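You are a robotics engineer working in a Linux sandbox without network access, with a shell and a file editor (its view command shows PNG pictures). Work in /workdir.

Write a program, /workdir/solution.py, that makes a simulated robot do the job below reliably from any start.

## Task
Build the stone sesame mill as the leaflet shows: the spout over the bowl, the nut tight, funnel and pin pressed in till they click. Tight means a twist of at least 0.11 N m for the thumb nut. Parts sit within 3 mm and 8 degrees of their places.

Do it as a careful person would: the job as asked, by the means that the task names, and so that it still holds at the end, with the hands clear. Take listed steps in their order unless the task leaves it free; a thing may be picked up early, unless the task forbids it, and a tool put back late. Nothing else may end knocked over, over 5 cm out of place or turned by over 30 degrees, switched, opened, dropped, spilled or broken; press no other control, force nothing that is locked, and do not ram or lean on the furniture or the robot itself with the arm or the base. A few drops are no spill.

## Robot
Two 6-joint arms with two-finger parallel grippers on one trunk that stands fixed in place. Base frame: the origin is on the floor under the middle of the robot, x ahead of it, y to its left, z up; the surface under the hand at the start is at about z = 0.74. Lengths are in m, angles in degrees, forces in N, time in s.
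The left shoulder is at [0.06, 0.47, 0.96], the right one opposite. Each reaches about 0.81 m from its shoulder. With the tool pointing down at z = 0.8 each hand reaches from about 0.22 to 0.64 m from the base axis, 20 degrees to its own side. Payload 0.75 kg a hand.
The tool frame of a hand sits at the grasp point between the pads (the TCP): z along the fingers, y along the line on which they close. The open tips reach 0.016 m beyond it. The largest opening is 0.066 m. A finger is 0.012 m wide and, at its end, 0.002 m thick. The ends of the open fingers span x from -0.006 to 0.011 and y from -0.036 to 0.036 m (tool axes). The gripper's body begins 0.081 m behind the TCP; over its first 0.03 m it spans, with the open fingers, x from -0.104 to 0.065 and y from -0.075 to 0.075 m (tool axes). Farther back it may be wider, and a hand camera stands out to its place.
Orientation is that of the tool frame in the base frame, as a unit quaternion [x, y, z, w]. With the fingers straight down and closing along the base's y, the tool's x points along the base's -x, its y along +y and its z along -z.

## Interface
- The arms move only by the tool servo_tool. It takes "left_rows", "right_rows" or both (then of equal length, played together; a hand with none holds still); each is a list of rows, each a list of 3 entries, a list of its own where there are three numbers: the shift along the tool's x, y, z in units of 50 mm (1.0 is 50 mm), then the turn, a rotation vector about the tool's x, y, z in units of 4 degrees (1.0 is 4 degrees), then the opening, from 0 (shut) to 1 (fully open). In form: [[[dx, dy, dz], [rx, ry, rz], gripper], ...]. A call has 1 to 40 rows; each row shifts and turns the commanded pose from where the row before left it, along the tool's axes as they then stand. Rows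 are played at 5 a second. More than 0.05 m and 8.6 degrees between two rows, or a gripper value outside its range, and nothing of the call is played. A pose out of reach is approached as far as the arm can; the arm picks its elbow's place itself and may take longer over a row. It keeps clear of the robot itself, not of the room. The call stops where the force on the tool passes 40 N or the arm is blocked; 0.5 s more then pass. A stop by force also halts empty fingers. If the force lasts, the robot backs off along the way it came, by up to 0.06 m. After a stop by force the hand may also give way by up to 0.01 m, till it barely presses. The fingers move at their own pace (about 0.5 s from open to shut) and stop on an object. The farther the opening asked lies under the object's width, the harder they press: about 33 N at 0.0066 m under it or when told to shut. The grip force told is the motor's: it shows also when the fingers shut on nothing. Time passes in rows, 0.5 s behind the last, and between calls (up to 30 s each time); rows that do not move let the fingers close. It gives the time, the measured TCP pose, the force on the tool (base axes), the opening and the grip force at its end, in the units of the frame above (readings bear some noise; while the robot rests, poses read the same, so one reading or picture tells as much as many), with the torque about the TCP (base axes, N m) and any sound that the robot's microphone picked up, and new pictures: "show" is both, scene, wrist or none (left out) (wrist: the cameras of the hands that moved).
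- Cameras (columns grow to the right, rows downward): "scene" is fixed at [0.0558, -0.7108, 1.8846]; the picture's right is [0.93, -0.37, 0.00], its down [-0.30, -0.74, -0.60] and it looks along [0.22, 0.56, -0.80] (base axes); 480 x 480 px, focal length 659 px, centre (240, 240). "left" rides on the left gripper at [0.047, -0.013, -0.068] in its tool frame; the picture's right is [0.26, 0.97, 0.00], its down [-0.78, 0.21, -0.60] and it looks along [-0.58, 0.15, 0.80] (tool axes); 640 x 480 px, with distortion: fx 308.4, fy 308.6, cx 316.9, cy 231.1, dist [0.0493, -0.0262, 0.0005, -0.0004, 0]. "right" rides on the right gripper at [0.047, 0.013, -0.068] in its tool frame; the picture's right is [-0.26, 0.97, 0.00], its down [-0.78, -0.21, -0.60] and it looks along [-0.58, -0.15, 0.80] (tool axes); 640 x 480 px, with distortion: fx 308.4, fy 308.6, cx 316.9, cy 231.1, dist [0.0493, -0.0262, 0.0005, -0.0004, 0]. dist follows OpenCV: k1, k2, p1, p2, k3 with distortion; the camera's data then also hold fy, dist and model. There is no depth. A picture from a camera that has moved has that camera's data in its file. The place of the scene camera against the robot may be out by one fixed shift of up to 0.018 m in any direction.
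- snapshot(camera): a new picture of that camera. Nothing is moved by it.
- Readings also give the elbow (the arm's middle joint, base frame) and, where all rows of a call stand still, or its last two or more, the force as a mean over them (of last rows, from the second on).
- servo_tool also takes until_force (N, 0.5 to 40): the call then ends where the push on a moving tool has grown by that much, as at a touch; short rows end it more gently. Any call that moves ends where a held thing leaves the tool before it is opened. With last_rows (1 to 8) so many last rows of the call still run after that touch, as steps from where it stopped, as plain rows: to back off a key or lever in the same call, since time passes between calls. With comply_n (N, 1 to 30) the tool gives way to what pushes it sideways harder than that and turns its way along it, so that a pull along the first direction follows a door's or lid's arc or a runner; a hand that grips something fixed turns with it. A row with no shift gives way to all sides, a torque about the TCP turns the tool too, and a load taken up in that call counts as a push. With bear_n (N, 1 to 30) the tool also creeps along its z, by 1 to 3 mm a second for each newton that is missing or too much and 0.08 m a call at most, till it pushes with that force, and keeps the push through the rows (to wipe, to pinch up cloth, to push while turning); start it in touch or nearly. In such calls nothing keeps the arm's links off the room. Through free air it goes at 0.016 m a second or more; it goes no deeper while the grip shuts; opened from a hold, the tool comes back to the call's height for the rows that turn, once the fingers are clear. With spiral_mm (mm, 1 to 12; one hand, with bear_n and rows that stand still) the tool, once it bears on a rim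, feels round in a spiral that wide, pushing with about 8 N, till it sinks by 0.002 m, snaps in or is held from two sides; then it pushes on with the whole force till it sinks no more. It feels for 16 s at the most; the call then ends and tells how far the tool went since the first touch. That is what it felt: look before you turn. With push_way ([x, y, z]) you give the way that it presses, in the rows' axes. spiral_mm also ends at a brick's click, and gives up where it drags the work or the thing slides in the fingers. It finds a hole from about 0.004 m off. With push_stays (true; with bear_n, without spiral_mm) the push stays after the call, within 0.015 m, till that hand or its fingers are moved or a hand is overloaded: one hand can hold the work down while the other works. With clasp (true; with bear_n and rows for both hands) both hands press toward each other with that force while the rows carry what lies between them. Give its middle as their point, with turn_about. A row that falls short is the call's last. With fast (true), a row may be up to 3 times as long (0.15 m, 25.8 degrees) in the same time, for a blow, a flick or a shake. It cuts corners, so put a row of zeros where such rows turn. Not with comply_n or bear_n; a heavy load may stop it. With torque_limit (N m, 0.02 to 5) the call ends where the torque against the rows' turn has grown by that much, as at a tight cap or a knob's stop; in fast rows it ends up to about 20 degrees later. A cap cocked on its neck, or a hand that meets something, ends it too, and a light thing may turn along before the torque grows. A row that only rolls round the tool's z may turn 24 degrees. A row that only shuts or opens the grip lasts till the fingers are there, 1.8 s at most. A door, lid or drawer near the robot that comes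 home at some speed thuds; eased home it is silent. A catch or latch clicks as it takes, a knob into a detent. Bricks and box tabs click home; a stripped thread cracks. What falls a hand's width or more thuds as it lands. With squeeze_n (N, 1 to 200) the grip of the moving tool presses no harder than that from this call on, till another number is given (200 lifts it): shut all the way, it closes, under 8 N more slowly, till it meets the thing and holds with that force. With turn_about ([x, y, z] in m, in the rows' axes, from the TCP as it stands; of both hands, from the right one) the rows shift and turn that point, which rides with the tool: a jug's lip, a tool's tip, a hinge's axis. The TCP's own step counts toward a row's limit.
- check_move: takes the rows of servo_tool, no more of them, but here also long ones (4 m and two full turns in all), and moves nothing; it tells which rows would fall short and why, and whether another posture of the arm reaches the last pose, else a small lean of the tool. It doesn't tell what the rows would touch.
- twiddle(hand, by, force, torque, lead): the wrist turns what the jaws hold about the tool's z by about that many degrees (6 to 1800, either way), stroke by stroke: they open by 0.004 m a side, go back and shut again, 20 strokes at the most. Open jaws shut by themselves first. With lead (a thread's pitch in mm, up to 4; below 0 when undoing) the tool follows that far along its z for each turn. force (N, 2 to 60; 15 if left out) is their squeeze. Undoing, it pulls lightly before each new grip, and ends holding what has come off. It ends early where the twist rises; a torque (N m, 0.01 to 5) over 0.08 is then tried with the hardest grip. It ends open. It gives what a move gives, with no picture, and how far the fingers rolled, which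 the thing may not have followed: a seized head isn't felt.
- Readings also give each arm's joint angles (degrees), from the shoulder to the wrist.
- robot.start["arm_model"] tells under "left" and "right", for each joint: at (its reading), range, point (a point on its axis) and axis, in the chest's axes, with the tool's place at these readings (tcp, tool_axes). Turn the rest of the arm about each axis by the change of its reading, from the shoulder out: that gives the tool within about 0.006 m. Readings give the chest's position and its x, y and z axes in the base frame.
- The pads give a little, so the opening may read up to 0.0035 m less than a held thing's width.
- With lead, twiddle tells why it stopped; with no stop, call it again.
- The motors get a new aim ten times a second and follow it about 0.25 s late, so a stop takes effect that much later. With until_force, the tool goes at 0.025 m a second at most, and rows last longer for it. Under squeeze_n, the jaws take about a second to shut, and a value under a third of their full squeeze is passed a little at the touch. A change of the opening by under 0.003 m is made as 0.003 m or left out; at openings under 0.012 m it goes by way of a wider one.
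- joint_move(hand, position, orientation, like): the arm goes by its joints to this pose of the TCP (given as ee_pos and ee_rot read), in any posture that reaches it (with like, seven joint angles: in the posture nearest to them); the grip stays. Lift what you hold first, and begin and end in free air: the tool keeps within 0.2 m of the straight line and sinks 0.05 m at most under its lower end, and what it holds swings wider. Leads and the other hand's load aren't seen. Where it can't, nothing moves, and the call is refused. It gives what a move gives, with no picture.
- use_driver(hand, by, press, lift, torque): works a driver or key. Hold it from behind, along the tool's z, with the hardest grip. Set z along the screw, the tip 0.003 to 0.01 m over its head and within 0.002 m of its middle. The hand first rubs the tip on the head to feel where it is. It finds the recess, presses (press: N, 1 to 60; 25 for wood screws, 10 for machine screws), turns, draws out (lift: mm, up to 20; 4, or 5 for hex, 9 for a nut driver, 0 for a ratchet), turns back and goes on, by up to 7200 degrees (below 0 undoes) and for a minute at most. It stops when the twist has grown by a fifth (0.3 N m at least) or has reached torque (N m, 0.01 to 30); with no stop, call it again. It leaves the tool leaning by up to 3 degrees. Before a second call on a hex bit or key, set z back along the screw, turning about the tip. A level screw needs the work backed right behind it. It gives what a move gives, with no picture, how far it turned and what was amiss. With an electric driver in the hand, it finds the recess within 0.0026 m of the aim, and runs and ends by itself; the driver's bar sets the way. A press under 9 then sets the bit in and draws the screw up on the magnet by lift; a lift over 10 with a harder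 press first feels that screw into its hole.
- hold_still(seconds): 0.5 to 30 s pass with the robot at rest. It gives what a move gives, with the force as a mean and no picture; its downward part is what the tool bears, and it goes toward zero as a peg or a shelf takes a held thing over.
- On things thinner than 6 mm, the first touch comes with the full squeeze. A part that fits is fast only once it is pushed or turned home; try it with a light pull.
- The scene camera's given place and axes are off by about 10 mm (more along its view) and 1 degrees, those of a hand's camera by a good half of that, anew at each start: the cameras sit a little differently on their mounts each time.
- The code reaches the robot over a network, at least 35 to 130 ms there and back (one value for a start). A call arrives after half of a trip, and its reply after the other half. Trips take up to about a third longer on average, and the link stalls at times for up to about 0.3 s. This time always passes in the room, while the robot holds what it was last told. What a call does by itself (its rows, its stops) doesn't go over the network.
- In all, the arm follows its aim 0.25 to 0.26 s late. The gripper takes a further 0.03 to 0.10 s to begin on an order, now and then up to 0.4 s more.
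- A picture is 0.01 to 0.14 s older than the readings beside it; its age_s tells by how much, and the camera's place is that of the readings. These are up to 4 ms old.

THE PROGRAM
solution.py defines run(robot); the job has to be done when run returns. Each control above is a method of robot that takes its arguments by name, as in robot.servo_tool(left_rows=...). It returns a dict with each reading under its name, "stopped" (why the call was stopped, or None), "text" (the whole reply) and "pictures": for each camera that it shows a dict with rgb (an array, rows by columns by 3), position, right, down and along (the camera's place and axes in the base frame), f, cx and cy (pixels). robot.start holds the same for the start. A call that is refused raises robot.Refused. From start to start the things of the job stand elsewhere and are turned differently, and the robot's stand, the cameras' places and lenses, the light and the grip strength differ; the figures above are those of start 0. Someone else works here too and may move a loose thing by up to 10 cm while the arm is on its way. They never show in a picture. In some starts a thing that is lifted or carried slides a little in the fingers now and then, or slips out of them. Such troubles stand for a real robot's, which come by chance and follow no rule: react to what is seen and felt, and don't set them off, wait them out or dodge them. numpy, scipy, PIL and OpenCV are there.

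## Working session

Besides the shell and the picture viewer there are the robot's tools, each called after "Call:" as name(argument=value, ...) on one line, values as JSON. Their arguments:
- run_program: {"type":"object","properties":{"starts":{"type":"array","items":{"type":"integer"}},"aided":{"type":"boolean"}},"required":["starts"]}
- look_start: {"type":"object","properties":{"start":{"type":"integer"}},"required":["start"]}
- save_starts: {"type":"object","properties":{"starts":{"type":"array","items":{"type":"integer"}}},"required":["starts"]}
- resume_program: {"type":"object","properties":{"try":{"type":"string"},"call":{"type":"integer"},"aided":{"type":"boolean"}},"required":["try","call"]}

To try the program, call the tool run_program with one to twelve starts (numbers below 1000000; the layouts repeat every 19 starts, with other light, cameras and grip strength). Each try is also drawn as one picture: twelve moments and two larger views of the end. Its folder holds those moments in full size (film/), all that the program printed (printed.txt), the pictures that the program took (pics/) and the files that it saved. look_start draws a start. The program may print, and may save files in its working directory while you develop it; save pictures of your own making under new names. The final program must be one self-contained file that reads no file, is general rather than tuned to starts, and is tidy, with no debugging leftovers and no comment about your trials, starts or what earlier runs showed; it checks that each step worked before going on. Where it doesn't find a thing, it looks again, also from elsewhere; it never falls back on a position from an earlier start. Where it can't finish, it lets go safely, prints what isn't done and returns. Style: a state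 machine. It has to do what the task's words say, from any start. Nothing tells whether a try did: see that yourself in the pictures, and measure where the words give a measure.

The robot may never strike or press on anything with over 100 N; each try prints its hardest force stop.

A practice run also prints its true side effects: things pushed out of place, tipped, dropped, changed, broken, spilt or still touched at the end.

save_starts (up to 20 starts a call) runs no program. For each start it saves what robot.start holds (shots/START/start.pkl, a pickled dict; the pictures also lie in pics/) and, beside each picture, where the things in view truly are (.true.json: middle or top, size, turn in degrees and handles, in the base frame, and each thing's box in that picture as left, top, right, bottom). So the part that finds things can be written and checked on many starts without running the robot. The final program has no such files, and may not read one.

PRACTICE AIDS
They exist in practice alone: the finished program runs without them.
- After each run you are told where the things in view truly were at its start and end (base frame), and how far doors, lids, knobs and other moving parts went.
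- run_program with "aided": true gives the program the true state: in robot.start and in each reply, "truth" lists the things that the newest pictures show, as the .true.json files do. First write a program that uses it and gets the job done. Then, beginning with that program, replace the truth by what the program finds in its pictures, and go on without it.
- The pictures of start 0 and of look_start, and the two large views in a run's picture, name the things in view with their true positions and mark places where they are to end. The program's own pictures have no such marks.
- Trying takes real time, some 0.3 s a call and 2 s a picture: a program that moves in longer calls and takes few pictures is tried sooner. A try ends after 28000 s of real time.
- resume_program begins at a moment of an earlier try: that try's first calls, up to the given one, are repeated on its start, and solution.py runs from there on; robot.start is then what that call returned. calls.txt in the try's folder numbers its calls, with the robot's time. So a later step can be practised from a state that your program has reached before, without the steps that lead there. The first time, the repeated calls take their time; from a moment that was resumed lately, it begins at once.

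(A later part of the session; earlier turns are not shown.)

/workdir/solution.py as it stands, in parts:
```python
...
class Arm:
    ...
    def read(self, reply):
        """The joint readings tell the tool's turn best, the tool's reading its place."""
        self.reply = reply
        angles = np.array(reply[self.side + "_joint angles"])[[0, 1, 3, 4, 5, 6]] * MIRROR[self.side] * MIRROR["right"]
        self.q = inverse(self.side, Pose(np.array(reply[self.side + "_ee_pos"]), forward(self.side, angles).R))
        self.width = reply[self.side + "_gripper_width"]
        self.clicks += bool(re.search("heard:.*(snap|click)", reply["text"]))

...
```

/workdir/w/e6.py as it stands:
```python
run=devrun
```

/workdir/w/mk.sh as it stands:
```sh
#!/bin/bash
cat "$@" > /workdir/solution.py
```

```bash
cd /workdir; cat src/80_build.py
```

```text
# ---------------------------------------------------------------- the job

@dataclass(frozen=True)
class Seat:
    """Where a part belongs: on which thing and how far along that one's x and z. From `entry` above that place
    it slides on, and its opening catches within `play`; from `ready` above it, it needs no more carrying (all in mm)."""
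    on: Kind
    x: float
    z: float
    entry: float
    play: float
    ready: float = 3.5


# In the leaflet's order. The base's x, and the runner's once it is on, point toward the bowl.
SEATS = {bowl: Seat(base, 110, 22, 5, 1.8), pan: Seat(base, 0, 66, 106, 3.5), bed: Seat(base, 0, 80, 92, 3.5),
         runner: Seat(base, 0, 104, 68, 3.2), collar: Seat(runner, 0, 42, 26, 3.0), nut: Seat(runner, 0, 55.3, 13.4, 1.8, 10),
         funnel: Seat(runner, -36, 16.3, 12, 1.8, 8.5), pin: Seat(runner, 36, 16.1, 13.5, 1.8, 10.5), grip: Seat(pin, 0, 16, 40, 2.2)}
RIDERS = (funnel, pin, grip)
# By how much the runner may seem to be turned, when that is told by each of these parts.
SLACK = {runner: 1.6, pin: 2.5, grip: 4.5}
THREAD_PITCH, TIGHT = 1.25 * MM, 0.11
PUSHES = (4, 8, 11, 14, 17, 20, 23, 26)
PATIENCE, SPOUT_TRUST, CEILING, LIFTING_REACH = 7, 1.0, 1.01, 0.61
# Where to try in turn, in units of a seat's play: along the hand camera's line of sight and across it.
PROBES = [(0, 0), (0, 0), (1, 0), (-1, 0), (0, 1), (0, -1), (2, 0), (-2, 0), (1, 1), (-1, -1), (1, -1), (-1, 1), (0, 0)]


class State(Enum):
    SURVEY = auto()
    FIND_MILL = auto()
    CHOOSE = auto()
    LOCATE = auto()
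    PLAN = auto()
    AIM = auto()
    PICK = auto()
    CARRY = auto()
    STEER = auto()
    ENTER = auto()
    LOWER = auto()
    PUSH = auto()
    PRESS = auto()
    RELEASE = auto()
    ALIGN = auto()
    TIGHTEN = auto()
    VERIFY = auto()
    RECOVER = auto()
    FINISH = auto()


class Builder(Worker):
    """The state machine. Each state is the method of its name and returns the next state."""

    def __init__(self, robot):
        super().__init__(robot)
        self.robot, self.built, self.shut_in, self.mill_moved = robot, [], list(SEATS), False
        self.kind, self.move, self.arm = None, None, self.arms[0]
        self.alignments, self.after_aligning = 0, State.VERIFY
        self.clicks_before, self.tight, self.complaint = 0, False, ""

    def run(self, state=State.SURVEY):
        while state is not None:
            plog(state.name, self.kind.name if self.kind else '', 'n', self.robot.n, 't %.0f' % (time.time() - T0))  # DEV
            checkpoint(self, state)  # DEV
            try:
                state = getattr(self, state.name.lower())()
            except (Trouble, self.robot.Refused) as trouble:
                plog('TROUBLE', trouble)  # DEV
                self.troubles[self.kind] += 1
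                self.complaint = str(trouble)
                self.mill_moved |= state in (State.ALIGN, State.TIGHTEN, State.PRESS, State.VERIFY)
                state = None if state is State.FINISH else State.RECOVER

    # ---- helpers

    def clicks(self):
        return sum(arm.clicks for arm in self.arms)

    def clicked(self):
        """Whether the part is one that clicks in, and has done so since it was picked up."""
        return self.kind in PRESSES and self.clicks() > self.clicks_before

    def seat(self, kind):
        seat = SEATS[kind]
        carrier = self.scene.poses[seat.on] if seat.on in [base] + self.built else self.seat(seat.on)
        return carrier @ upright([seat.x * MM, 0, seat.z * MM])

    def foresight(self, kind):
        """A planner for the scene as it will be when a part's turn has come."""
        scene = self.scene
        for part in itertools.takewhile(lambda part: part is not kind, SEATS):
            scene = scene.supposing(part, self.seat(part))
        return Planner(self.arms, scene)

    def gets_shut_in(self, kind):
        """Whether the growing mill would keep the hands from a part that they can still take."""
        if kind not in self.scene.poses or self.troubles[kind] > PATIENCE / 2:
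            return False
        now, later = (planner.options(kind, self.scene.poses[kind]).max() for planner in (self.planner, self.foresight(kind)))
        return later < min(now - 0.3, 2.0) and now > 0

    def turned_by(self, kind):
        """How far a part is turned about the vertical from the way it belongs."""
        return wrapped(bearing(self.seat(kind).R.T @ self.scene.poses[kind].R[:, 0]), kind.period)

    def spout_astray(self):
        return self.kind is pan and abs(self.turned_by(pan)) > 45

    def askew(self, slack):
        """Whether the runner needs turning, and a hand can do that."""
        turned = abs(self.turned_by(runner)) > slack + 0.15 * self.alignments
        return turned and self.alignments < 14 and self.planner.stroke(runner) is not None

    def shift_mill(self, kind, pose):
        """Puts one piece of the mill at a pose in the scene, and with it the rest. The runner turns by itself."""
        poses = self.scene.poses
        change, shift = pose @ poses[kind].inverse(), pose.p - poses[kind].p
        for piece in [base] + self.built:
            rides = kind is base or (kind is runner and piece in RIDERS)
            poses[piece] = change @ poses[piece] if rides else poses[piece].moved(shift)
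        poses[kind] = pose

    def find_base(self, views):
        """Finds the base in pictures of the whole table; returns close ones of it."""
        self.scene.poses.setdefault(base, upright([0, 0, 0]))
        poses = Finder(views, {}).find(base, self.scene.table)
        if not poses:
            raise Trouble("the base isn't found")
        self.shift_mill(base, poses[0])
        spindle = poses[0].place([0, 0, 0.11])
        return [view for arm in self.arms[::-1] for view in self.look(arm, spindle, 0.19, [(-35, 15), (0, 32), (35, 15)])]

    def watch_mill(self):
        """Makes sure that the idle hand's camera still shows the base in its place, though the other arm may hide much of it."""
        fit = self.refit(base, [self.partner(self.arm).snapshot()], freedom(3, 1, 0.2, 2))
        self.mill_moved = not convincing(fit, -0.03 - 0.05 * self.troubles[self.kind])
        if self.mill_moved:
            raise Trouble("the base isn't where it was")

    def holding(self):
        return self.move is not None and self.move.held is not None and self.move.arm.width > 4 * MM

    def held_fast(self):
        """Whether the part in the fingers is on its seat and has clicked in or keeps the hand from rising."""
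        seated = np.linalg.norm((self.arm.pose @ self.move.held).p - self.seat(self.kind).p) < 8 * MM
        return seated and (self.clicked() or self.arm.adrift or self.arm.lag[2] < -0.012)

    def swivelled(self):
        """Measures how the part lies in the fingers, unless they hide it, and tells whether it has turned much in them."""
        move, taken = self.move, self.move.taken
        if not self.holding():
            raise Trouble(f"the {self.kind.name} has left the fingers")
        view = move.arm.snapshot()
        fit, slid = fit_in_hand(self.kind, taken, view)
        plog('   in hand sup %.2f/%.2f' % (fit.support, slid.support), (taken.p * 1e3).round(1), 'moved', ((fit.pose.p - taken.p) * 1e3).round(1), turn_of(fit.pose.R @ taken.R.T).round(1), 'wide', ((slid.pose.p - taken.p) * 1e3).round(1), turn_of(slid.pose.R @ taken.R.T).round(1), 'w %.1f' % (move.arm.width * 1e3), 'n', fit.count, slid.count)  # DEV
        if slid.evidence > max(fit.support + 0.08, 0.3):
            move.taken, fit = slid.pose, slid
        KEEP.append((self.kind, view.tool @ fit.pose, [view]))  # DEV
        move.held = fit.pose
        if move.to_seat and fit.count and not convincing(fit, 0.06):
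            raise Trouble(f"the {self.kind.name} has slid in the fingers")
        return angle_between(fit.pose.axis, taken.axis) > 12

    def tipped(self):
        """Whether the held part has come to lean, as it does when one side of its foot is held up."""
        view = self.arm.snapshot()
        self.move.held = self.move.taken = fit_in_hand(self.kind, self.move.held, view)[1].pose
        return angle_between((view.tool @ self.move.held).axis, UP) > 2.4

    def drawn_in(self, tool):
        """Slides a stone that lies too far off to be lifted toward the shoulder; gives the tool's pose after that."""
        pose = self.scene.poses[self.kind]
        way = (SHOULDER[self.arm.side] - pose.p) * [1, 1, 0]
        if self.kind in (bed, runner) and np.linalg.norm(way) > LIFTING_REACH and self.scene.hover(self.kind, pose) < 5 * MM:
            tool = tool.moved(way - LIFTING_REACH * unit(way))
            self.arm.glide(tool.moved(0.014 * UP), step=0.004)
        return tool

    def height(self):
        """How far the held part is above its goal."""
        return ((self.move.arm.pose @ self.move.held).p - self.move.goal.p)[2]

    def above(self, height):
        """The tool pose that holds the part so far above its goal."""
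        way = self.move.goal.axis if self.move.to_seat else UP
        return self.move.goal.moved(height * way) @ self.move.held.inverse()

    def wiggle(self, height):
        """Rocks the part about its axis and round a small circle while leading it down to a height."""
        phases = np.linspace(0, 2 * np.pi, 25)
        sways = [upright(about_z(np.degrees(3 * phase)) @ [1.5 * MM * np.sin(phase / 2), 0, height], 4 * np.sin(2 * phase))
                 for phase in phases]
        self.move.arm.follow([self.move.arm.joints_for(self.move.goal @ sway @ self.move.held.inverse()) for sway in sways])

    def reach_for(self, kind, arm, grasp, hold):
        """Brings the open fingers to a part where it sits on the mill. If it shows badly, the runner is gone by."""
        pose, self.arm, arm.opening = self.scene.poses[kind], arm, hold.opening
        self.travel(arm, arm.joints_for((pose @ grasp).moved(0.04 * UP)))
        views = [arm.snapshot()]
        for seen in (kind, runner):
            fit = self.refit(seen, views, freedom(1, 1.5, 0.1, 0.1), 2)
            if seen is not pin and fit.count > 20:
                break
        if not convincing(fit):
            raise Trouble(f"the {seen.name} isn't where it was")
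        self.scene.poses[kind] = pose.moved(fit.pose.p - self.scene.poses[seen].p)
        arm.come_down(self.scene.poses[kind] @ grasp, (1.2 if hold.plunge else 1.8) * MM)

    def push_down(self, tool, depth, stray):
        """Pushes down from a tool pose harder and harder, till there is a click or the tool has sunk or strayed too far."""
        arm, sag = self.arm, self.arm.sag
        for push in PUSHES:
            gone = arm.pose.p - tool.p
            if self.clicked() or -gone[2] > depth or np.hypot(*gone[:2]) > stray or arm.reply[arm.side + "_force"][2] > 31:
                break
            sways = [about_z(phase) @ [1.5 * MM, 0, 0] for phase in range(0, 360, 45) if push > 16] + [np.zeros(3)]
            arm.follow([arm.joints_for(tool.moved(sway + min(gone[2], 0) * UP)) for sway in sways], push=push, rest=2)
            arm.sag = arm.sag - 0.6 * (arm.q - arm.goal) * WRIST
            st(arm, 'push %d sunk %.1f' % (push, -gone[2] * 1e3))  # DEV
        arm.sag = sag

    def let_go(self, rise=0.04):
        self.arm.load = 0.0
        if not self.arm.opening:
            self.arm.grip(self.arm.width + 0.0123)
        self.arm.glide(self.arm.pose.moved(rise * UP), rest=0)

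    def get_clear(self):
        """Opens and raises the hand if it is shut or close to something."""
        arm = self.arm
        if not arm.opening or self.scene.clearance(arm.tool_at([arm.q]), hand_cloud(arm.width))[0] < 0.015:
            self.let_go()

    def securing(self):
        """The state that follows once the part is on its seat."""
        if self.kind is nut and not self.tight:
            return State.TIGHTEN
        return State.PRESS if self.kind in PRESSES and not self.clicked() else State.VERIFY

    def fit_on_seat(self, views, heights):
        """Fits the part at these heights over its seat. The pin may lean there while it is loose."""
        kind, seat = self.kind, self.seat(self.kind)
        leans = [np.eye(3)] + [turn(about_z(heading) @ [11, 0, 0]) for heading in range(0, 360, 60) if kind is pin]
        starts = [seat.moved(height * UP).turned(lean, seat.p + (height + 2 * MM) * UP) for height in heights for lean in leans]
        fit = max((fit_shape(kind.shape, start, in_room(views), freedom(1.5, 3, 3 if kind is pin else 2, 2), self.others(kind, seat))
                   for start in starts), key=lambda fit: fit.support)
        plog('   on seat sup %.2f' % fit.support, ((fit.pose.p - seat.p) * 1e3).round(1), 'tilt %.1f' % angle_between(fit.pose.axis, UP))  # DEV
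        KEEP.append((kind, fit.pose, views))  # DEV
        return fit

    def inspect_seat(self):
        """The part's pose if it is on its seat or has got stuck above it, else None."""
        kind, seat, entry = self.kind, self.seat(self.kind), SEATS[self.kind].entry * MM
        views = self.close_ups = self.look_at(self.arm, kind, seat.moved(0.3 * entry * UP), 20)
        fit = self.fit_on_seat(views, np.arange(0, entry, 6 * MM))
        if not convincing(fit, self.doubt(kind)):
            return None
        return oriented(kind, fit.pose, in_room(views), self.others(kind, seat), SPOUT_TRUST) if kind.period else squared(kind, fit.pose)

    def put_aside(self):
        """Changes the move so that it ends where the part was taken or on free ground, but not where it has just failed.
        If the part lies too badly in the fingers to be set down upright, the hand goes down as it was meant to."""
        kind, move, origin = self.kind, self.move, self.scene.poses[self.kind]
        places = [origin] * int(self.scene.hover(kind, origin) < 5 * MM) + list(self.planner.stopovers(kind, [self.arm]))
        places = [place for place in places if move.to_seat or np.linalg.norm(place.p - move.goal.p) > 0.03]
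        for held, place in itertools.product((move.held, move.grasp.inverse()), places):
            tool = self.planner.leaving(kind, self.arm, held, place)
            if tool is not None:
                goal = tool @ move.held
                self.move = replace(move, goal=goal.moved(max(-self.scene.hover(kind, goal), 0) * UP), to_seat=False)
                return State.CARRY
        raise Trouble(f"the {kind.name} can't be put down")

    # ---- states

    def survey(self):
        """Calibrates the arms from pictures of the table and finds the things on it."""
        for arm in self.arms:
            arm.errors = np.zeros_like(arm.errors)
        scene, views = self.scene, self.overview()
        calibrate(self.arms, views, 10)
        miss, _ = calibrate(self.arms, views, 0.7)
        if miss > 0.6:
            raise Trouble("the pictures don't agree with each other")
        for arm in self.arms:
            arm.cast = colour_cast([view for view in views if view.arm is arm])
        scene.map_table(Mosaic(views, TABLE_TOP, CELL))
< truncated lines 288-353 >
...efit(carrier, views, freedom(2, 1, 1.5 if carrier is pin else 0.2, 4 if carrier is runner else 1), 2)
        if not convincing(fit):
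            self.mill_moved = True
            raise Trouble(f"the {carrier.name} isn't where it was")
        self.shift_mill(carrier, fit.pose)
        move.goal = self.seat(kind) @ spin
        plog('   runner turned by %.1f' % self.turned_by(runner)) if carrier is runner else None  # DEV
        if kind in PRESSES and not self.troubles[kind] and self.askew(2.3):
            self.after_aligning = State.PLAN
            return State.ALIGN
        return State.PICK

    def pick(self):
        kind, move, hold = self.kind, self.move, HOLDS[self.kind]
        arm, pose = move.arm, self.scene.poses[kind]
        rise, arm.opening = self.planner.rise(kind, pose), hold.opening
        self.travel(arm, arm.joints_for((pose @ move.grasp).moved((rise + 0.012) * UP)))
        self.watch_mill()
        arm.glide((pose @ move.grasp).moved(0.032 * UP))
        arm.learn(0.55)
        view = arm.snapshot()
        fit = self.refit(kind, [view], freedom(1.5, 0.7, 0.5, 1))
        if not convincing(fit, 0.7 * self.doubt(kind)) or np.linalg.norm(fit.pose.p - pose.p) > 4 * MM:
            raise Trouble(f"the {kind.name} isn't where it was")
        views = [view] + [seen for seen in self.close_ups if seen.arm is arm and np.linalg.norm(fit.pose.p - pose.p) < 2 * MM]
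        tool = self.refit(kind, views, freedom(1.5, 0.7, 0.5, 2)).pose @ move.grasp
        arm.come_down(tool, 1.8 * MM)
        view = arm.snapshot()
        taken = view.tool.inverse() @ self.refit(kind, [view] + views, freedom(1.5, 0.7, 0.5, 2)).pose
        arm.grip(0.0, hold.squeeze)
        st(arm, 'shut')  # DEV
        if not max(hold.width - 8 * MM, 4 * MM) < arm.width < hold.width + 4 * MM:
            raise Trouble(f"the fingers missed the {kind.name}")
        move.held = move.taken = taken.moved([0, -taken.place(move.grasp.p * UP)[1], 0])
        arm.load, self.clicks_before = hold.weight, self.clicks()
        arm.glide(self.drawn_in(tool).moved(rise * UP), rest=2)
        return State.STEER if self.swivelled() else State.CARRY

    def carry(self):
        """Brings the part over its goal."""
        kind, arm = self.kind, self.move.arm
        rise = self.planner.rise(kind, self.move.goal) + 0.008
        self.travel(arm, arm.joints_for(self.above(rise)), kind, self.move.held)
        st(arm, 'over')  # DEV
        if self.swivelled():
            return State.STEER
        if not self.move.to_seat:
            return State.LOWER
        self.watch_mill()
        return State.ENTER

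    def steer(self):
        """Fits the end of the move to the way in which the part has come to lie in the fingers."""
        self.troubles[self.kind] += 1
        tool = self.planner.leaving(self.kind, self.arm, self.move.held, self.move.goal)
        if tool is None or self.troubles[self.kind] > PATIENCE:
            raise Trouble(f"the {self.kind.name} has swivelled in the fingers")
        self.move.goal = tool @ self.move.held
        return State.CARRY

    def enter(self):
        """Feels for the seat's opening, a little to one side after another, till the part slides on.
        The bowl's seat is too shallow to be felt for sure; so in the end the bowl is put down anyway, and looked at."""
        kind, move, arm = self.kind, self.move, self.move.arm
        entry, play, goal = SEATS[kind].entry * MM, SEATS[kind].play * MM, move.goal
        sight = about_z(bearing(goal.p - (arm.pose @ arm.camera_mount()).p))
        for count, (along, across) in enumerate(PROBES, 1):
            move.goal = goal.moved(sight @ [along * play, across * play, 0])
            arm.come_down(self.above(entry + 5 * MM), 0.7 * play)
            arm.glide(self.above(entry - (8 + arm.load) * MM), step=0.003, push=1.5)
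            slid_on = not (kind is bowl and self.tipped()) and self.height() < entry - 3.8 * MM
            st(arm, 'probe %d %d h %.1f tilt %.1f truth %s' % (along, across, self.height() * 1e3, angle_between((arm.pose @ move.held).axis, UP), TRUTH.get(TN[kind], {}).get('centre')))  # DEV
            if slid_on or (kind is bowl and count == len(PROBES)):
                return State.RELEASE if kind in (bowl, nut) else State.LOWER
            arm.glide(self.above(entry + 0.03))
            move.goal = goal
            if self.swivelled():
                return State.STEER
        raise Trouble(f"the {kind.name} doesn't go on")

    def lower(self):
        """Leads the part down till it rests, rocking it where it catches."""
        arm, stuck = self.move.arm, 0
        ready = (SEATS[self.kind].ready if self.move.to_seat else Seat.ready) * MM
        while self.height() > (ready - 0.5 * MM if stuck else 1 * MM) and stuck < 3:
            before = self.height()
            if stuck and self.move.to_seat:
                self.wiggle(max(before - 0.016, ready - 0.0115))
            else:
                arm.glide(self.above(max(before - 0.022, ready - 0.0085)), step=0.004)
            stuck = stuck + 1 if before - self.height() < 2 * MM else 0
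            st(arm, 'h %.1f stuck %d' % (self.height() * 1e3, stuck))  # DEV
        return State.PUSH if self.kind is pin and self.move.to_seat else State.RELEASE

    def push(self):
        """Let go, the pin would stand loose; so it is pushed home at once, as far as the fingers hold on it."""
        self.push_down(self.above(self.height()), self.height() + 2 * MM, 3.3 * MM)
        st(self.arm, 'pushed h %.1f' % (self.height() * 1e3))  # DEV
        return State.RELEASE

    def release(self):
        kind, move, arm = self.kind, self.move, self.move.arm
        place = Pose(self.seat(kind).p, move.goal.R) if move.to_seat else move.goal
        self.scene.poses[kind] = place.moved(max(self.height(), 0) * UP)
        arm.load = 0.0
        arm.relax(self.above(self.height() - 1 * MM))
        st(arm, 'eased')  # DEV
        move.held = None
        self.let_go(self.planner.rise(kind, move.goal))
        return self.securing() if move.to_seat else State.CHOOSE

    def align(self):
        """Turns the runner by its boss toward where the hole for the pin faces the bowl."""
        self.alignments += 1
        pose, (arm, run) = self.scene.poses[runner], self.planner.stroke(runner)
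        span = max(10 * (len(run.p) - 1), 5)
        angle = np.clip(self.turned_by(runner), -span, span)
        grasp = run[round((span - angle) / 20)]
        self.reach_for(runner, arm, grasp, HOLDS[runner])
        arm.grip(0.0, 20)
        arc = [self.scene.poses[runner] @ upright([0, 0, 0], -part) for part in np.linspace(0, angle, int(abs(angle) / 5) + 2)]
        arm.follow([arm.joints_for(step @ grasp) for step in arc], twist=-0.1 * np.sign(angle), rest=2)
        st(arm, 'aligned by %.1f' % angle)  # DEV
        self.scene.poses[runner] = pose
        self.shift_mill(runner, Pose(pose.p, arc[-1].R))
        self.let_go()
        return self.after_aligning

    def press(self):
        """Sets a stiff arm on the part, holds it upright and pushes till it clicks."""
        kind, hold = self.kind, PRESSES[self.kind]
        band = hold.spots[0][0] * MM * UP * (kind is pin)
        self.scene.poses[kind] = Pose(self.scene.poses[kind].place(band) - band, self.seat(kind).R)
        arm, grasp = self.planner.pressing(kind)
        plog('   pressing', arm.side, 'lean %.0f' % angle_between(grasp.axis, -UP), arm.joints_for(self.scene.poses[self.kind] @ grasp).round(0))  # DEV
        self.reach_for(kind, arm, grasp, hold)
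        tool = self.scene.poses[kind] @ grasp
        if hold.squeeze:
            arm.grip(0.0, hold.squeeze)
            if arm.width < 0.5 * hold.width:
                raise Trouble(f"the fingers missed the {kind.name}")
            fit = self.fit_on_seat([arm.snapshot()], [7 * MM])
            if convincing(fit, SMALL_DOUBT):
                tool = arm.pose.turned(swing(fit.pose.axis, UP), fit.pose.place(4 * MM * UP))
        tool = tool.moved(-hold.plunge * UP)
        arm.glide(tool, step=0.002)
        self.push_down(tool, 0.012, 5.5 * MM)
        arm.relax(arm.pose)
        self.let_go()
        if not self.clicked():
            raise Trouble(f"the {kind.name} doesn't click")
        return State.VERIFY

    def tighten(self):
        """Runs the nut down stroke by stroke till it has twice borne well over the twist asked for.

        The twist is what the hand reads beyond its friction at the same point of a free stroke; the first is made with
        open fingers. They slip on the nut before the mill turns along, so their squeeze is raised only as far as needed.
        """
        arm, run = self.planner.stroke(nut) or (None, None)
        if arm is None:
            raise Trouble("no hand can turn the thumb nut")
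        self.reach_for(nut, arm, run[0], HOLDS[nut])
        plog('   stroke', arm.side, len(run.p))  # DEV
        pose, floor, step = self.scene.poses[nut], self.seat(nut).p[2], THREAD_PITCH / len(HEADINGS)
        friction, stalls, squeeze, due = defaultdict(list), [0.0, 0.0], 0.0, pose.p[2] + 1.5 * MM
        while squeeze < 50:
            height, postures, stalled = min(pose.p[2], due) - floor, list(arm.joints_for(pose @ run)), False
            twists = []  # DEV
            for reached in range(2, len(postures), 2):
                arm.follow(postures[reached - 1:reached + 1], push=1.5)
                reading = arm.reply[arm.side + "_moment"][2]
                friction[reached] += [reading] * int(not squeeze or height > 3 * MM)
                twist = reading - np.median(friction[reached])
                twists.append(round(float(twist), 2))  # DEV
                if twist > 0.08 and height <= 3 * MM:
                    stalls, stalled = sorted(stalls + [twist]), True
                    break
            st(arm, 'stroke h %.2f %s squeeze %.0f grip %s yaw %s' % (height * 1e3, twists, squeeze, arm.reply[arm.side + '_finger_force'], TRUTH.get('thumb nut', {}).get('yaw')))  # DEV
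            self.tight = stalls[-2] > (1.6 if squeeze < 28 else 1.15) * TIGHT
            if self.tight:
                self.let_go()
                return State.VERIFY
            sunk = step * reached * (squeeze and not stalled)
            pose, due = pose.moved(-sunk * UP * (pose.p[2] > floor)), due - max(sunk, step * len(postures) / 2)
            arm.grip(HOLDS[nut].opening)
            arm.follow(list(arm.joints_for(pose @ run))[reached::-1], rest=2)
            arm.learn(0.4)
            self.scene.poses[nut] = pose
            seen = self.refit(nut, [arm.snapshot()], freedom(0.6, 1.2, 0.1, 0.1))
            if not convincing(seen):
                raise Trouble("the thumb nut isn't on the spindle")
            pose = pose.moved(0.4 * (seen.pose.p - pose.p) * UP)
            squeeze = 8 if height > 5.5 * MM else max(11, squeeze * (1.17 if stalled or height < 1 * MM else 1))
            arm.grip(0.0, squeeze)
        raise Trouble("the thumb nut doesn't come tight")

    def verify(self):
        """Looks whether the part sits in its place. The runner's turn is told by its marks, later by the parts that ride on it."""
        kind, poses, seat = self.kind, self.scene.poses, self.seat(self.kind)
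        poses[kind] = Pose(seat.p, poses[kind].R) if kind is runner else seat
        views = self.look_at(self.arm, kind, seat, 25)
        if kind in (bowl, pin):
            self.shift_mill(SEATS[kind].on, self.refit(SEATS[kind].on, views, freedom(1.5, 1.5, 0.2, 0.5)).pose)
            poses[kind] = seat = self.seat(kind)
        spread = freedom(2 if kind is pin else 1.5, 3, 3 if kind in (bowl, grip) else 1.5, 3)
        guesses = [seat.turned(about_z(angle), poses[runner].p) for angle in (-7, 7) if kind in RIDERS]
        fit = max((self.refit(kind, views, spread, 2, guess) for guess in [poses[kind]] + guesses), key=lambda fit: fit.support)
        truth_rel(self, [kind, runner] if kind in (nut, funnel, pin, grip) else [kind])  # DEV
        if not convincing(fit):
            raise Trouble(f"the {kind.name} isn't seen in its place")
        if kind in RIDERS:
            angle = bearing(middle_of(kind, fit.pose) - poses[runner].p) - bearing(seat.p - poses[runner].p)
            self.shift_mill(runner, poses[runner] @ upright([0, 0, 0], angle))
            poses[kind] = seat = self.seat(kind)
        if kind in (pan, runner):
            seen = oriented(kind, fit.pose, in_room(views), self.others(kind, seat), SPOUT_TRUST)
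            poses[kind] = seat @ upright([0, 0, 0], bearing(seat.R.T @ seen.R[:, 0]))
        shift, tilt = np.linalg.norm(fit.pose.p - seat.p), angle_between(fit.pose.axis, seat.axis)
        if shift > (2.9 if kind is bowl else 3.6) * MM or tilt > (2.2 if kind is bowl else 7) or self.spout_astray():
            raise Trouble(f"the {kind.name} isn't in its place")
        plog('   turned by %.1f' % self.turned_by(pan if kind is pan else runner)) if kind in (pan, runner) + RIDERS else None  # DEV
        if kind in SLACK and self.askew(SLACK[kind]):
            self.after_aligning = State.VERIFY
            return State.ALIGN
        self.built.append(kind)
        return State.CHOOSE

    def recover(self):
        """Gets the hand clear after a trouble, putting down what it holds, and takes the step up again."""
        kind, move, arm = self.kind, self.move, self.arm
        if kind is None or self.troubles[kind] > PATIENCE + 4:
            return State.FINISH if self.troubles[kind] > PATIENCE else State.SURVEY
        if self.holding() and not self.held_fast():
            rise = min(self.planner.rise(kind, arm.pose @ move.held), CEILING - arm.pose.p[2])
            arm.glide(arm.pose.moved(max(rise, 0) * UP))
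            return State.RECOVER if self.held_fast() else self.put_aside()
        if move is not None and move.held is not None:
            lost, move.held = arm.pose @ move.held, None
            self.scene.poses[kind] = lost.moved(-self.scene.hover(kind, lost) * UP)
            arm.relax(arm.pose)
        self.get_clear()
        return State.CHOOSE

    def finish(self):
        """Sets down whatever is still held, gets the hands clear and tells what is left undone."""
        missing = [kind.name for kind in SEATS if kind not in self.built]
        if runner in self.built and abs(self.turned_by(runner)) > 6:
            missing.append("turning the runner stone's hole for the pin toward the bowl")
        if missing:
            print(f"Not done: {', '.join(missing)}. The last trouble: {self.complaint}.")
        if self.holding():
            drop = self.scene.hover(self.kind, self.arm.pose @ self.move.held)
            with suppress(Stopped):
                self.arm.glide(self.arm.pose.moved(-drop * UP), until_force=15)
        with suppress(Stopped):
            self.get_clear()
        for arm in self.arms * 3:
            with suppress(Stopped):
                self.park(arm)
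        truth_rel(self, list(SEATS))  # DEV
```

```bash
cd /workdir; sed -n 286,356p src/80_build.py
```

```text
            arm.cast = colour_cast([view for view in views if view.arm is arm])
        scene.map_table(Mosaic(views, TABLE_TOP, CELL))
        close = self.find_base(views)
        _, marks = calibrate(self.arms, views + close, 0.7)
        self.shift_mill(base, self.refit(base, close, freedom(2, 2, 0.3, 1), 2).pose)
        dumpviews('survey.pkl', self.arms, views + close, points=marks)  # DEV
        if not all(convincing(self.refit(base, [view], freedom(1, 1, 0.2, 0.5))) for view in close):
            raise Trouble("the base isn't where it was")
        scene.map_clutter(marks)
        finder = Finder(views, {})
        for kind in FIXED[1:] + LOOSE:
            finder.boards = scene.boards
            for pose in finder.find(kind, scene.room_for(kind))[:1]:
                scene.poses[kind] = squared(kind, pose)
            plog('   find', kind.name, finder.log, TRUTH.get(TN.get(kind), {}).get('centre'))  # DEV
        return State.CHOOSE

    def find_mill(self):
        """Looks for the base anew. Found just where it was, it may be largely hidden."""
        last, close = self.scene.poses[base], self.find_base(self.overview())
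        fit = self.refit(base, close, freedom(2, 1, 0.2, 1), 2)
        if not convincing(fit, -0.1 * (np.linalg.norm(fit.pose.p - last.p) < 3 * MM)):
            self.shift_mill(base, last)
            raise Trouble("the base isn't found")
        self.shift_mill(base, fit.pose)
        self.mill_moved = False
        return State.CHOOSE

    def choose(self):
        """Goes by the leaflet's order, but first takes out of the way what would get shut in."""
        self.shut_in = [kind for kind in self.shut_in if self.gets_shut_in(kind)]
        self.kind, self.move = next((kind for kind in self.shut_in + list(SEATS) if kind not in self.built), None), None
        if self.kind is None or self.troubles[self.kind] > PATIENCE:
            return State.FINISH
        return State.FIND_MILL if self.mill_moved else State.LOCATE

    def locate(self):
        """Finds out just how the part lies, wherever it has got to."""
        kind, last, seat, pose = self.kind, self.scene.poses.get(self.kind), self.seat(self.kind), None
        if last is None or np.hypot(*(last.p - seat.p)[:2]) < 0.02:
            pose = self.inspect_seat()
        on_seat, pose = pose is not None, pose or self.search(kind, self.move and self.move.arm)
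        if pose is None:
            self.mill_moved = True
            raise Trouble(f"the {kind.name} isn't found")
        self.scene.poses[kind] = pose
        down = on_seat and ((pose.p - seat.p)[2] < SEATS[kind].ready * MM or self.clicked())
        return self.securing() if down and kind is not bowl and not self.spout_astray() else State.PLAN

    def plan(self):
        """Chooses arm and grasp. An arm grasps best what it has seen itself."""
        self.planner.whim = 0.1 * self.troubles[self.kind]
        later = self.foresight(self.kind) if self.kind in self.shut_in else None
        again, self.move = self.move is not None, self.planner.move(self.kind, self.seat(self.kind), later)
        if self.move is None:
            raise Trouble(f"no grasp takes the {self.kind.name} to its place")
        plog('   move %.1f' % self.move.worth, self.move.arm.side, self.move.to_seat, 'lean %.0f' % angle_between(self.move.grasp.axis, -UP), (self.move.grasp.p * 1e3).round(1))  # DEV
        self.arm = self.move.arm
        if self.close_ups[0].arm is not self.arm and not again:
            return State.LOCATE
        return State.AIM if self.move.to_seat else State.PICK

    def aim(self):
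        """Measures the seat with the camera of the hand that will bring the part."""
        kind, move, carrier = self.kind, self.move, SEATS[self.kind].on
        spin = self.seat(kind).inverse() @ move.goal
        views = self.look_at(move.arm, *((kind, move.goal) if kind is bowl else (carrier, self.scene.poses[carrier])), 18)
        fit = self.refit(carrier, views, freedom(2, 1, 1.5 if carrier is pin else 0.2, 4 if carrier is runner else 1), 2)
        if not convincing(fit):
            self.mill_moved = True
            raise Trouble(f"the {carrier.name} isn't where it was")
```

```bash
cd /workdir; : > w/resume.txt; bash w/mk.sh src/*.py w/dev.py w/e6.py; python -c "import ast;ast.parse(open('solution.py').read())"; cat w/dev.py | head -150; cat w/s6.py; cat w/tr.sh
```

```text
import pickle, time, os, json
np.set_printoptions(precision=4, suppress=True, linewidth=170)
def plog(*a):
    with open('log.txt','a') as f: print(*a,file=f)
TRUTH={}
class Tap:
    "counts calls and keeps the truth"
    def __init__(s,robot):
        s.r=robot; s.start=robot.start; s.Refused=robot.Refused; s.n=0; s.note(robot.start); s.pics=[]
    def note(s,rep):
        for t in rep.get('truth',[]) or []: TRUTH[t['name']]=t
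    def __getattr__(s,name):
        f=getattr(s.r,name)
        def call(**kw):
            if s.n>1500: raise RuntimeError('too many calls')
            rep=f(**kw); s.n+=1; s.note(rep)
            t=rep.get('text','')
            odd=[l for l in t.split('\n') if not l.startswith(('left_','right_','chest','time','taken')) and 'joints allow' not in l and 'stops so far' not in l]
            if odd or rep.get('stopped'): plog('   call',s.n,name,odd or rep.get('stopped'))
            return rep
        return call
def strip(arm):
    a=object.__new__(Arm); a.__dict__.update({k:v for k,v in arm.__dict__.items() if k not in('robot','reply')}); return a
def dumpviews(name,arms,views,**extra):
    A={a.side:{k:v for k,v in a.__dict__.items() if k not in('robot','reply','mount')}|{'mount':(a.mount.p,a.mount.R)} for a in arms}
    V=[dict(side=v.arm.side,K=v.K,rgb=cv2.imencode('.png',v.rgb)[1],q=v.q,width=v.width) for v in views]
    pickle.dump(dict(arms=A,views=V,truth=dict(TRUTH),**extra),open(name,'wb'))
def loadviews(name):
    D=pickle.load(open(name,'rb')); arms={}
    for s,d in D['arms'].items():
        a=object.__new__(Arm); a.load=0; a.__dict__.update(d); a.mount=Pose(*d['mount']); arms[s]=a
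    V=[]
    for d in D['views']:
        v=object.__new__(View); v.arm=arms[d['side']]; v.K=d['K']; v.rgb=cv2.imdecode(d['rgb'],1); v.q=d['q']; v.width=d['width']; V.append(v)
    return arms,V,D

T0=time.time(); KEEP=[]; HERE='/workdir/w/'
TN={bowl:'sesame bowl',pan:'catch pan',bed:'furrowed millstone',runner:'runner stone',collar:'brass collar',nut:'thumb nut',funnel:'copper funnel',pin:'handle pin',grip:'wooden grip'}
KINDS={k.name:k for k in FIXED+LOOSE}
def st(arm,tag): plog('     ',tag,'lag',(arm.lag*1e3).round(1),'dq',(arm.q-arm.goal).round(2),'F',arm.reply[arm.side+'_force'],'M',arm.reply[arm.side+'_moment'],'w %.1f'%(arm.width*1e3),'n',arm.robot.n)
def truth_rel(W,kinds):
    if 'truth' not in W.robot.start: return
    W.robot.snapshot(camera='scene')
    if 'mill base' not in TRUTH: plog('   no base in truth'); return
    b=TRUTH['mill base']; B=upright(np.array(b['centre'])-about_z(b['yaw'])[:,0]*.035-[0,0,.086],b['yaw'])
    plog('   TRUTH base',b['centre'],b['yaw'],b['tilt'],*['| %s %s yaw %.0f tilt %d'%(n,(B.local(t['centre'])*1e3).round(0),wrapped(t['yaw']-b['yaw']),t['tilt']) for n,t in TRUTH.items() if n in [TN[k] for k in kinds]])
class Pk(pickle.Pickler):
    def persistent_id(s,o):
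        if isinstance(o,Kind): return ('kind',o.name)
        if isinstance(o,Tap): return ('robot',)
        if isinstance(o,State): return ('state',o.name)
        if isinstance(o,type) and o.__name__ in ('Pose','Arm','Scene','Planner','Move','Builder','View','Fit'): return ('class',o.__name__)
class Un(pickle.Unpickler):
    robot=None
    def persistent_load(s,i): return KINDS[i[1]] if i[0]=='kind' else State[i[1]] if i[0]=='state' else s.robot if i[0]=='robot' else globals()[i[1]]
def light(W):
    for a in W.arms: a.reply={k:v for k,v in a.reply.items() if k!='pictures'}
def checkpoint(W,state):
    if state.name in ('CHOOSE','TIGHTEN','ENTER','PRESS','FINISH','RECOVER','PLAN'):
        light(W); os.makedirs('ck',exist_ok=True)
        import gzip
        with gzip.open('ck/%d_%s_%s.pkl'%(W.robot.n,state.name,W.kind.name.split()[0] if W.kind else ''),'wb',1) as f:
            spots=W.scene.spots; W.scene.spots=None
            try: Pk(f).dump((W,state.name,W.robot.n))
            except Exception as e: plog('   no checkpoint',e)
            W.scene.spots=spots
def restore(path,robot=None):
    import gzip
    u=Un(gzip.open(path,'rb')); u.robot=robot; W,name,n=u.load(); W.scene.spots=area_spots(CELL,TABLE_TOP)
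    if robot: robot.n=n
    if not hasattr(W,'arm'): W.arm=W.move.arm if W.move else W.arms[0]; W.tight=False; W.planner.whim=0; W.planner.random=np.random.default_rng(0)
    return W,State[name]
def dumpkeep(W):
    views=list({id(v):v for _,_,vs in KEEP for v in vs}.values())
    dumpviews('v.pkl',W.arms,views,keep=[(k.name,(p.p,p.R),[[id(x) for x in views].index(id(v)) for v in vs]) for k,p,vs in KEEP])
def sideviews(W):
    kind,arm=W.kind,W.move.arm
    if kind not in (nut,funnel,pin,grip): return
    ob=W.partner(arm); sg=1 if ob.side=='right' else -1; vs=[]; part=arm.pose@W.move.held; W.scene.poses[kind]=part
    for tl in W.planner.vantages(ob,part.p,.2,[(10*sg,45),(-35*sg,45)]):
        W.go(ob,ob.joints_for(tl)); vs.append(ob.snapshot())
    W.park(ob); plog('   expected off',((part.p-W.move.goal.p)*1e3).round(1))
    W.refit(kind,vs,freedom(1.5,1.5,1,1),1); W.refit(SEATS[kind].on,vs,freedom(1,1,.2,.5),1)
def devrun(robot):
    robot=Tap(robot); path=open(HERE+'resume.txt').read().strip()
    W,state=restore(path,robot) if path else (Builder(robot),State.SURVEY)
    try: W.run(state)
    except Exception as e:
        import traceback; plog('CRASH',traceback.format_exc()); print('CRASH',repr(e))
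    finally: dumpkeep(W)
import sys,glob,re
for run in sys.argv[1:]:
    for d in sorted(glob.glob('runs/%s_start*'%run)):
        L=open(d+'/log.txt').read().split('\n'); cur=None; mv='';ih='';pr='';aim=''
        for i,l in enumerate(L):
            if re.match('^[A-Z_]+ ',l) and not l.startswith('TROUBLE'): cur=l
            if cur and ' bowl ' in cur:
                if l.startswith('   move'): mv=l[8:]
                if 'in hand' in l: ih=re.search(r'\] moved (\[.*?\]) (\[.*?\])',l).group(0)[8:]
                if 'probe' in l: pr=re.search(r'h \S+ lag \[.*?\]',l).group(0)
                if 'TRUTH base' in l and cur.startswith('VERIFY'):
                    print(d[5:].replace('start',''),mv,'|',pr,'|',re.search(r'refit bowl sup \S+ n \d+ moved (.*)',L[i-1]).group(1),'|',re.search(r'\] (\S+) 0 ',l).group(1),re.search(r'bowl (\[.*?\])',l).group(1),l[-6:], 'BAD' if 'TROUBLE' in L[i+1] else '')
#!/bin/bash
# troubles of a run, with the state in which each came
for d in runs/$1_start*; do echo "== $d $(grep -c '' $d/log.txt) lines; last: $(grep -E '^[A-Z_]+ ' $d/log.txt | tail -1)"; awk '/^[A-Z_]+ .*n [0-9]+ t/{s=$0} /^TROUBLE/{print "   " s " :: " substr($0,9,110)}' $d/log.txt | head -${2:-8}; [ -s $d/printed.txt ] && head -c 600 $d/printed.txt; done
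```

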